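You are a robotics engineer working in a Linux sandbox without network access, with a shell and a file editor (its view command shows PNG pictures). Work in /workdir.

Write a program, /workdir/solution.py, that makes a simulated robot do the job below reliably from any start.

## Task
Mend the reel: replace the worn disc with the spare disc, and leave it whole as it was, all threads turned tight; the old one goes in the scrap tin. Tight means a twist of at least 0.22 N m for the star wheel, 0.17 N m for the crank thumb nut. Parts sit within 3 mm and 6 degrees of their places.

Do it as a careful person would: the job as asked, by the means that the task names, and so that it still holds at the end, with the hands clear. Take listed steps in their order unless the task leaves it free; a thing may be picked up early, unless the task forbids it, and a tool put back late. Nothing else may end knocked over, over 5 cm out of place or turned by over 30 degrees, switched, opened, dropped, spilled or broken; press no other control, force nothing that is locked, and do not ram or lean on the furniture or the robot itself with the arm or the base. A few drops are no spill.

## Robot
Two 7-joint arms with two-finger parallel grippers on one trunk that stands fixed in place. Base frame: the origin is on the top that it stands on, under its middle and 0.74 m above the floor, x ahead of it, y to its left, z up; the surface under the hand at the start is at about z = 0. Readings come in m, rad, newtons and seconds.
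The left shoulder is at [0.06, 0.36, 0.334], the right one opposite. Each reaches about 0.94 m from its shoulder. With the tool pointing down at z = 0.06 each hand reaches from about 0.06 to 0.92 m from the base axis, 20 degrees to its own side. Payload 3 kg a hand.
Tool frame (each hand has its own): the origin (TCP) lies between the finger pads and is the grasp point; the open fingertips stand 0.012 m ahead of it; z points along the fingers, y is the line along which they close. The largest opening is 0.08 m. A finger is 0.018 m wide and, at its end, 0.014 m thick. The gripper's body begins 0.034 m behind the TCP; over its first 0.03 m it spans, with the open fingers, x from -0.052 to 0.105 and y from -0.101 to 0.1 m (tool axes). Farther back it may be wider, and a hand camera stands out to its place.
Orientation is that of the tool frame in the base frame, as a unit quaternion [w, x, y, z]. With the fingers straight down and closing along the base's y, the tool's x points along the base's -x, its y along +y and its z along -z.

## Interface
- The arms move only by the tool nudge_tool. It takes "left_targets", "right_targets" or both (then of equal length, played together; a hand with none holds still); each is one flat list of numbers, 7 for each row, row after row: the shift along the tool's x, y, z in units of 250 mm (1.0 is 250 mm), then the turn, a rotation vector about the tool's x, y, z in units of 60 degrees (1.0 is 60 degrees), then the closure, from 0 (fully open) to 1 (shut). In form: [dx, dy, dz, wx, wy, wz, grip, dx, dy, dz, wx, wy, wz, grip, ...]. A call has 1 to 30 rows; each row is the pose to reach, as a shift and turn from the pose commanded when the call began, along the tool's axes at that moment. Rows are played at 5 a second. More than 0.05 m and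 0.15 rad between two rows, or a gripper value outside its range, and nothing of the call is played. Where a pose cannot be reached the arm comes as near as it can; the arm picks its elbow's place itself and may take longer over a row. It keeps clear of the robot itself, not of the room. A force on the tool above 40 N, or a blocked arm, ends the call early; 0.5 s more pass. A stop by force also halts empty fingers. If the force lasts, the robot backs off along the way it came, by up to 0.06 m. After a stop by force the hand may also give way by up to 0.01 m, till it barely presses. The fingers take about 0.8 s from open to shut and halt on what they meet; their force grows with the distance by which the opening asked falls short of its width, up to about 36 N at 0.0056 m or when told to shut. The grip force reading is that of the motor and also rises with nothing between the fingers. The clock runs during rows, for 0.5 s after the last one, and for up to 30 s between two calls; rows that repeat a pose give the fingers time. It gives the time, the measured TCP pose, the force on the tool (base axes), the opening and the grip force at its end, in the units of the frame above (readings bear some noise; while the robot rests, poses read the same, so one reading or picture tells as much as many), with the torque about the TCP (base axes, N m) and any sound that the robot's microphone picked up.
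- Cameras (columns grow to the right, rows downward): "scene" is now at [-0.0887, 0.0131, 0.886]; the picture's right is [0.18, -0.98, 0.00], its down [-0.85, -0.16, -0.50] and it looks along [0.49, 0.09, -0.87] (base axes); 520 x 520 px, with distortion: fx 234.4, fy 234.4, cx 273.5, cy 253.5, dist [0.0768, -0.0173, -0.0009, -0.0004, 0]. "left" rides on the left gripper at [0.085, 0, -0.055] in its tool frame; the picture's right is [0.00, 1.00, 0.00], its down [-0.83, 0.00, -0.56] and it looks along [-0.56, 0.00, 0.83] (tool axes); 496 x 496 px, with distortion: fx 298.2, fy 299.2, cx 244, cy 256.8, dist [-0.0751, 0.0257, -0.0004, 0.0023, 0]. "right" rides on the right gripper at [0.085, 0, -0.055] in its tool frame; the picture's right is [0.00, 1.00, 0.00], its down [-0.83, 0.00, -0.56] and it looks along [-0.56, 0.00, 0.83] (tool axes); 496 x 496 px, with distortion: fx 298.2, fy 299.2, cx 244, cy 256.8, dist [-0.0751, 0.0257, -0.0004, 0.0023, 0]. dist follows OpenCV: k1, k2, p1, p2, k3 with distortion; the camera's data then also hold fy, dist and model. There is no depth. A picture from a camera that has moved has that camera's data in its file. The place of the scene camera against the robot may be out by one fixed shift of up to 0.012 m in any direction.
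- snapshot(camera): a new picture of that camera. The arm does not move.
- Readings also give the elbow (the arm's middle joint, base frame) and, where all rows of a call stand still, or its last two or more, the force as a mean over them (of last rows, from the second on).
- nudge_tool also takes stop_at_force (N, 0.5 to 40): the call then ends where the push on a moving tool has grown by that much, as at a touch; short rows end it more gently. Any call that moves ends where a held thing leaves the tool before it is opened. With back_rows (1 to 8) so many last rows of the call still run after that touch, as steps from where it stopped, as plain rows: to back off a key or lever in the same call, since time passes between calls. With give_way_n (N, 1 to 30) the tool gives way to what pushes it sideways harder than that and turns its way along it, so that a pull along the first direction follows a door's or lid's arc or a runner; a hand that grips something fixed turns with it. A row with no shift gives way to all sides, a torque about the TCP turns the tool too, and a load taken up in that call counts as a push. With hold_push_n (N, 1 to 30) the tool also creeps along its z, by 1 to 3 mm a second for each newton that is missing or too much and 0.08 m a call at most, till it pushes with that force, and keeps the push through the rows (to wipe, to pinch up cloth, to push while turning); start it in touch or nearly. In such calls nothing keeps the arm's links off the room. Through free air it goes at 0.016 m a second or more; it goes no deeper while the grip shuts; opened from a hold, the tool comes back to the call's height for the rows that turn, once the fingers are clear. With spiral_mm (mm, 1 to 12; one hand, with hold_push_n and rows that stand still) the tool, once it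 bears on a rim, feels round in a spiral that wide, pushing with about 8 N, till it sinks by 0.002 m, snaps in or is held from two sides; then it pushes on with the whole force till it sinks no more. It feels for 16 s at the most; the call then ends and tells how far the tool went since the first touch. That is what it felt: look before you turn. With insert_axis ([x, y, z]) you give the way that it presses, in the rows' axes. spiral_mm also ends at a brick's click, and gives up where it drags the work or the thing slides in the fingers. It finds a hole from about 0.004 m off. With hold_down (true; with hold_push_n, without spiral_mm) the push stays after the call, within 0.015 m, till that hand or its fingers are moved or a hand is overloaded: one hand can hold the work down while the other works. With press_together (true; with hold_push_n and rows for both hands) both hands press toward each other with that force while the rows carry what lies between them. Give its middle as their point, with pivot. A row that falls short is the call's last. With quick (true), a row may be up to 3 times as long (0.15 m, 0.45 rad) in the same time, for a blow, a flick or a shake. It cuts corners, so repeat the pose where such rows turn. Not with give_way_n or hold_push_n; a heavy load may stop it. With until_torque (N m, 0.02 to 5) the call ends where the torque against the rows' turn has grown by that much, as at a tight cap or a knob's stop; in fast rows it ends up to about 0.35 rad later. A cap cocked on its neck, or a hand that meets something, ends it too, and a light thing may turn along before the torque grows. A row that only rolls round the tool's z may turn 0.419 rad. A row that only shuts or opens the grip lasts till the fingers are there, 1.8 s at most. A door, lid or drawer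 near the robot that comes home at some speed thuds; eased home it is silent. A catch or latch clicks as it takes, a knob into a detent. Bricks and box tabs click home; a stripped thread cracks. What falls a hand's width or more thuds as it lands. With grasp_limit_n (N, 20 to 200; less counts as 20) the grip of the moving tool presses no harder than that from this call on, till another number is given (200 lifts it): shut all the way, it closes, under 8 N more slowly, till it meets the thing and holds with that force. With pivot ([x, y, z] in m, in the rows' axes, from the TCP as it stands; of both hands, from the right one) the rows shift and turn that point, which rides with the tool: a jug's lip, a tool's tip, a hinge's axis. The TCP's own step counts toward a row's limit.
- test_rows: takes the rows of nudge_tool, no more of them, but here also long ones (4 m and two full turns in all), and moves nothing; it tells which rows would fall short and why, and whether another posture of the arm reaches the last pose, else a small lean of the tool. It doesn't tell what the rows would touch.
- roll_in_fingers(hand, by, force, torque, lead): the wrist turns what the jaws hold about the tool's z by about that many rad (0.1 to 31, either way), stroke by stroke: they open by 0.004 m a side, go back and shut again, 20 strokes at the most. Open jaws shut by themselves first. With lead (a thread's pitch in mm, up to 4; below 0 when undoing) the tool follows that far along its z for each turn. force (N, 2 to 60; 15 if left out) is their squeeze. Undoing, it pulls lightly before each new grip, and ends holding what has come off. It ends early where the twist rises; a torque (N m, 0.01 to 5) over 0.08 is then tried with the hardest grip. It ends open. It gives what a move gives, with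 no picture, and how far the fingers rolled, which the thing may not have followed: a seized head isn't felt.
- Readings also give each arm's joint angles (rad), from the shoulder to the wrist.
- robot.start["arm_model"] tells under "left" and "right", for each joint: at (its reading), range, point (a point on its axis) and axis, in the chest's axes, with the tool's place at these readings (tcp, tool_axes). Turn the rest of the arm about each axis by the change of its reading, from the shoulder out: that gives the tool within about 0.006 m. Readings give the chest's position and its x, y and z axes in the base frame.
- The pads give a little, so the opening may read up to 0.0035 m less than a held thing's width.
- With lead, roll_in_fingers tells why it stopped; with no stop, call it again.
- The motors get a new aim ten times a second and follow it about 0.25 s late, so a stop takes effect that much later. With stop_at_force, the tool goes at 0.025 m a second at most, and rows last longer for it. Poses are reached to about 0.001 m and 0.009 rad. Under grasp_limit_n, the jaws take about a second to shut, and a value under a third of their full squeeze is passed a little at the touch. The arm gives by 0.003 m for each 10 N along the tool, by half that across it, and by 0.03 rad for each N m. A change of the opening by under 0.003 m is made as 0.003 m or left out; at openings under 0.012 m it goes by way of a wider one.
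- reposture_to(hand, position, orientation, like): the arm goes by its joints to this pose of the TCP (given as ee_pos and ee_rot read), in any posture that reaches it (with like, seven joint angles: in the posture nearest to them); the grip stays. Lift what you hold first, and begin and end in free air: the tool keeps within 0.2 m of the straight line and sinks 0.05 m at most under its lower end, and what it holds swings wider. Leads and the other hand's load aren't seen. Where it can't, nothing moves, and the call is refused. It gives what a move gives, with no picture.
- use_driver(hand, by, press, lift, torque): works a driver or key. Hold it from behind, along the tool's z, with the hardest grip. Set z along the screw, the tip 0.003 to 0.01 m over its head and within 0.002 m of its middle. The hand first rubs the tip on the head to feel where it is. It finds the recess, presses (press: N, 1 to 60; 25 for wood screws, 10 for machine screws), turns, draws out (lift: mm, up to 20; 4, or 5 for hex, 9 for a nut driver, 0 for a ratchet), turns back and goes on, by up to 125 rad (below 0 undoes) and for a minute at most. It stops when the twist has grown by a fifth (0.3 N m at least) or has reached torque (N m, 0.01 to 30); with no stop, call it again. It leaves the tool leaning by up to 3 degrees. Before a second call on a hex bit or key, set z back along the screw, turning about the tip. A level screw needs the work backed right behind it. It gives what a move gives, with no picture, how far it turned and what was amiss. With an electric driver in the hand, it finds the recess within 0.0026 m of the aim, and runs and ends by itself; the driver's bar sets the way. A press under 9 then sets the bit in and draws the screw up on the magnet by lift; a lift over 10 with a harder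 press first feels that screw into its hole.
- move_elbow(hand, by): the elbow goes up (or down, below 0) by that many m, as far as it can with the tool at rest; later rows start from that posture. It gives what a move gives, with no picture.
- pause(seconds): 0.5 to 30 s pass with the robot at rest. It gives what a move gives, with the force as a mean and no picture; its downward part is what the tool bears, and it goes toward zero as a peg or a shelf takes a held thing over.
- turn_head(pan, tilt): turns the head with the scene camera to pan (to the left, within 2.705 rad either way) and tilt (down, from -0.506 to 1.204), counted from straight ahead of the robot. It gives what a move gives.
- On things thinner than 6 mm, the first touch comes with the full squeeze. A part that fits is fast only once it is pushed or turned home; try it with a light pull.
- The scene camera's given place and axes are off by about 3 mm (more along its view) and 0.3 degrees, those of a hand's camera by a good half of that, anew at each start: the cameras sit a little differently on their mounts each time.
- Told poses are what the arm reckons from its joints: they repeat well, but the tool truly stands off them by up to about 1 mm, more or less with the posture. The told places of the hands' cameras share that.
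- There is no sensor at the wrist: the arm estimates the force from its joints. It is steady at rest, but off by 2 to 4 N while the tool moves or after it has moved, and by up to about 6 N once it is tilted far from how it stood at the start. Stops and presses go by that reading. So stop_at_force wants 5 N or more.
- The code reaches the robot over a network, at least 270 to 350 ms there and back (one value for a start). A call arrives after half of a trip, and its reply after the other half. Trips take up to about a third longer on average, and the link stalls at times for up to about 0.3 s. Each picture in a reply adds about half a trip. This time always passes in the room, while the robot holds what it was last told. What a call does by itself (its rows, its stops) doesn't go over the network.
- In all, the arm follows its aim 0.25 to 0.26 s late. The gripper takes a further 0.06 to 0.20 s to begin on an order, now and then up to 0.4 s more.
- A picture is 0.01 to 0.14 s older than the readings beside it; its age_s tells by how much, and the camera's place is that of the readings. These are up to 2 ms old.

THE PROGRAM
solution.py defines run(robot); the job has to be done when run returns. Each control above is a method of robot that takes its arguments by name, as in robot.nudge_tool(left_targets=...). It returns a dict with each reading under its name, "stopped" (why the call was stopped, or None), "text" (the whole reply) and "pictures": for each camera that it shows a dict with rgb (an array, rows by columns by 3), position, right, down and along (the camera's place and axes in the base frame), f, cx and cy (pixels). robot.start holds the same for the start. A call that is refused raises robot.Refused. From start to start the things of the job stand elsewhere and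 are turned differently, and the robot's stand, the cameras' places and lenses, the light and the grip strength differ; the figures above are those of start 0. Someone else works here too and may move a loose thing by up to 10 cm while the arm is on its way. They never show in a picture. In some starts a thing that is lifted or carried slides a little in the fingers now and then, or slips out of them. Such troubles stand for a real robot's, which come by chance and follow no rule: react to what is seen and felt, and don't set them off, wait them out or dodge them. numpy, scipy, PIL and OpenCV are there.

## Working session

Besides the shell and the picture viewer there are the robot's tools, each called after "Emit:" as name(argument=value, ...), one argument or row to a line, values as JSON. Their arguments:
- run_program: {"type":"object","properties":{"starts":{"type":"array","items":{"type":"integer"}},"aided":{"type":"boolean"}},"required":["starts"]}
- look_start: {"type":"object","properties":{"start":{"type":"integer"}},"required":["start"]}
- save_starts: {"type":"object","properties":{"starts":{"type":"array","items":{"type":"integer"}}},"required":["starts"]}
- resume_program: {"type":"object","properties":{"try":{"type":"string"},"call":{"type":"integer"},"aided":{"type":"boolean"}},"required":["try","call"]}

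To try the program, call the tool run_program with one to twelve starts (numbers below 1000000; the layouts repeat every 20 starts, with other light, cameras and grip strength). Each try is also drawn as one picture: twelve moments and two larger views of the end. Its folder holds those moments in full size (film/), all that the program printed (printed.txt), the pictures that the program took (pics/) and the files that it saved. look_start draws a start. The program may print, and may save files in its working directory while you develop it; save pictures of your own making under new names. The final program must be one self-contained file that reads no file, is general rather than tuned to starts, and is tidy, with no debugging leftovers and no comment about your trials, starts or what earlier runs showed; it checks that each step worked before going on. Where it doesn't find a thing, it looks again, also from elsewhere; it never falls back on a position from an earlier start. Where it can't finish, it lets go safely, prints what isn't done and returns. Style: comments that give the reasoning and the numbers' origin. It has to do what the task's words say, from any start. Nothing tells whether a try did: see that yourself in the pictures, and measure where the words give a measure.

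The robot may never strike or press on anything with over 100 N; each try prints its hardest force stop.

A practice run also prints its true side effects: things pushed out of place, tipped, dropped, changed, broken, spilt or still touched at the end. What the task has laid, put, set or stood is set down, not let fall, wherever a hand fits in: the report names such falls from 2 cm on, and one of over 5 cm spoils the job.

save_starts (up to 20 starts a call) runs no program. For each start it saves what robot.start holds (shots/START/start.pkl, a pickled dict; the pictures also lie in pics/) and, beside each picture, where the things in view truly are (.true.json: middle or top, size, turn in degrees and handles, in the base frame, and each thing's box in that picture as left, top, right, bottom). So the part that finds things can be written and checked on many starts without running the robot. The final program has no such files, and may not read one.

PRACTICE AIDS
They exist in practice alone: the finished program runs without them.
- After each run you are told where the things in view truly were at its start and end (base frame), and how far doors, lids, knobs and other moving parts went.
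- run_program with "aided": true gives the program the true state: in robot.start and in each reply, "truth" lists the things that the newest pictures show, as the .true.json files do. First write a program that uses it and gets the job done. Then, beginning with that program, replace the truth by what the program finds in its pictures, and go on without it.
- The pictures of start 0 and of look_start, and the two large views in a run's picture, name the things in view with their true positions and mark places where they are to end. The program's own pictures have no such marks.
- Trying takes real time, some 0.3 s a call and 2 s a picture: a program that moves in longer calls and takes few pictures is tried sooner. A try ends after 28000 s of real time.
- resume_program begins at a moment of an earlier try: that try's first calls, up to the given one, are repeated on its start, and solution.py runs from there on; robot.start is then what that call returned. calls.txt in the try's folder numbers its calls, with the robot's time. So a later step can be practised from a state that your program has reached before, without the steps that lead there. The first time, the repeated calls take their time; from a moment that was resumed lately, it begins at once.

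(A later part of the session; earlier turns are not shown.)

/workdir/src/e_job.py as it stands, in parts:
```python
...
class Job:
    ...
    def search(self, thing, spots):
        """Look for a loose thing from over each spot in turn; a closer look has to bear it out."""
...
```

```bash
cd /workdir/dev; python - <<'E'
import glob,re
for f in sorted(glob.glob('/workdir/data/05[56]_*/trace.txt')):
    out=[];ff=None
    for l in open(f):
        m=re.search(r' h (\S+) F.* Tz (\S+) w (\S+) ff (\S+)',l)
        if m and float(m[3])<40 and ('nip_up' in l or 'released_twist' in l):
            out.append(f'{m[2]}'+(' |\n        ' if 'released' in l else '')); ff=ff or m[4]
    print(f.split('/')[-2],ff,' '.join(out).rstrip())
E
tail -45 ../runs/059_start254/calls.txt | awk '{printf "%s:%.1f ", $1, $2-p; p=$2}'; grep -m1 close_on ../runs/065_start254/trace.txt; head -30 tq2.py
```

```text
055_start200 None 
055_start203 36.1 0.13 0.17 0.06 0.0 0.19 0.05 -0.07 0.03 -0.01 0.01 0.11 0.34 0.03 |
         0.29 0.25 -0.06 |
         0.23 0.47 0.15 |
055_start204 33.9 0.09 0.04 0.25 -0.02 0.04 0.11 -0.04 -0.15 -0.02 0.09 0.28 0.15 -0.12 |
         0.23 0.26 -0.05 |
         0.4 0.3 0.43 0.35 0.22 0.38 0.19 0.09 0.18 0.2 0.38 0.53 0.09 |
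055_start209 45.3 -0.04 0.0 -0.1 -0.06 -0.22 -0.14 -0.06 0.06 0.06 0.08 0.13 0.05 -0.04 |
         0.08 0.32 0.33 0.02 |
         0.25 0.25 0.0 |
         0.12 0.2 0.37 0.0 |
055_start212 38.9 0.08 0.04 0.03 0.06 0.03 0.07 0.08 0.05 0.09 0.12 -0.01 0.37 0.15 |
         0.32 0.11 0.08 0.23 0.16 0.44 0.35 -0.02 |
         0.31 0.27 0.25 0.31 0.24 0.23 0.44 0.32 0.52 0.45 0.09 |
055_start213 35.1 0.19 0.06 0.07 0.03 0.19 0.31 0.0 0.04 0.2 0.29 0.05 0.33 0.13 |
         0.25 0.37 0.24 0.31 0.4 0.33 0.36 0.31 0.68 0.25 |
         0.51 0.45 0.09 |
055_start214 38.8 0.06 -0.04 -0.09 -0.07 0.01 0.0 -0.12 -0.02 0.0 0.07 0.28 0.21 0.03 |
         0.26 0.24 0.0 |
         0.29 0.3 0.06 |
         0.16 0.09 0.16 0.06 0.26 0.07 0.21 0.37 0.41 -0.1 |
055_start215 38.6 -0.09 -0.06 0.01 0.1 0.13 0.12 |
         -0.15 -0.22 -0.18 -0.07 -0.08 0.09 0.04 0.11 0.15 0.24 -0.11 |
         0.3 0.3 0.0 |
055_start216 44.3 -0.11 0.0 0.01 -0.06 -0.08 -0.08 -0.05 0.03 0.02 0.23 0.21 -0.06 |
         0.21 0.37 -0.01 |
055_start217 44.8 -0.2 -0.09 -0.11 -0.1 -0.19 -0.2 -0.16 -0.14 0.03 0.06 0.16 -0.14 |
         -0.02 0.34 -0.08 |
055_start218 39.9 0.15 0.19 0.15 0.14 0.13 0.14 0.01 0.06 0.15 0.12 0.21 0.29 0.05 |
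         0.47 0.4 0.12 |
         0.49 0.52 0.09 |
055_start219 39.3 0.17 0.04 0.09 -0.02 0.06 0.1 0.01 0.15 0.12 0.26 0.0 0.34 0.02 |
         0.37 0.31 -0.1 |
056_start200 40.6 0.02 0.0 0.06 0.04 0.04 0.04 0.06 0.08 0.06 0.24 0.12 0.3 0.03 |
         0.34 0.24 -0.03 |
         0.35 0.34 0.05 |
583:1355.4 584:1.8 585:2.0 586:1.3 587:1.0 588:1.1 589:1.1 590:1.1 591:1.0 592:1.0 593:1.2 594:1.0 595:1.2 596:1.1 597:1.1 598:1.1 599:1.7 600:1.9 601:1.5 602:1.1 603:1.1 604:1.2 605:1.7 606:1.2 607:1.2 608:1.1 609:1.2 610:1.7 611:1.5 612:1.0 613:1.1 614:1.8 615:1.0 616:3.0 617:0.3 618:0.7 619:2.5 620:2.0 621:0.3 622:0.4 623:1.5 624:0.4 625:1.9 626:0.3 627:2.1 6 t1422 take_hold/grip_on_reel/close_on/jaws p 549.9 1.5 184.3 h -29.9 F 0.3 -1.0 -0.3 Tz 0.05 w 23.8 ff 41.9  
from tq import *
for f in sorted(glob.glob('/workdir/data/*/trace.txt')+glob.glob('/workdir/runs/028*/trace.txt')):
    R=list(rows(f)); seq=[]
    for i,r in enumerate(R[1:],1):
        a=R[i-1]
        if 'tighten' in r['who'] or 'roll_back' in r['who']: seq.append(r)
        if 'tighten' in a['who'] and 'let_go' in r['who']:
            if a['w']<30: print(f.split('/')[3],'ff',a['ff'],' '.join(('|' if 'regrip' in x['who'] else '')+'%.2f'%x['T']+('(%d)'%x['h'] if k%5==0 else '') for k,x in enumerate(seq[-34:])),'open',r['T'])
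            seq=[]
```

```bash
cd /workdir; cmp solution.py runs/059_start255/solution.py && cmp solution.py runs/057_start232/solution.py && echo "solution.py is the file of the 24 tries"; cd dev; python lint.py; tail -4 ../solution.py
```

```text
solution.py is the file of the 24 tries


def run(robot):
    Job(robot).carry_out()
```

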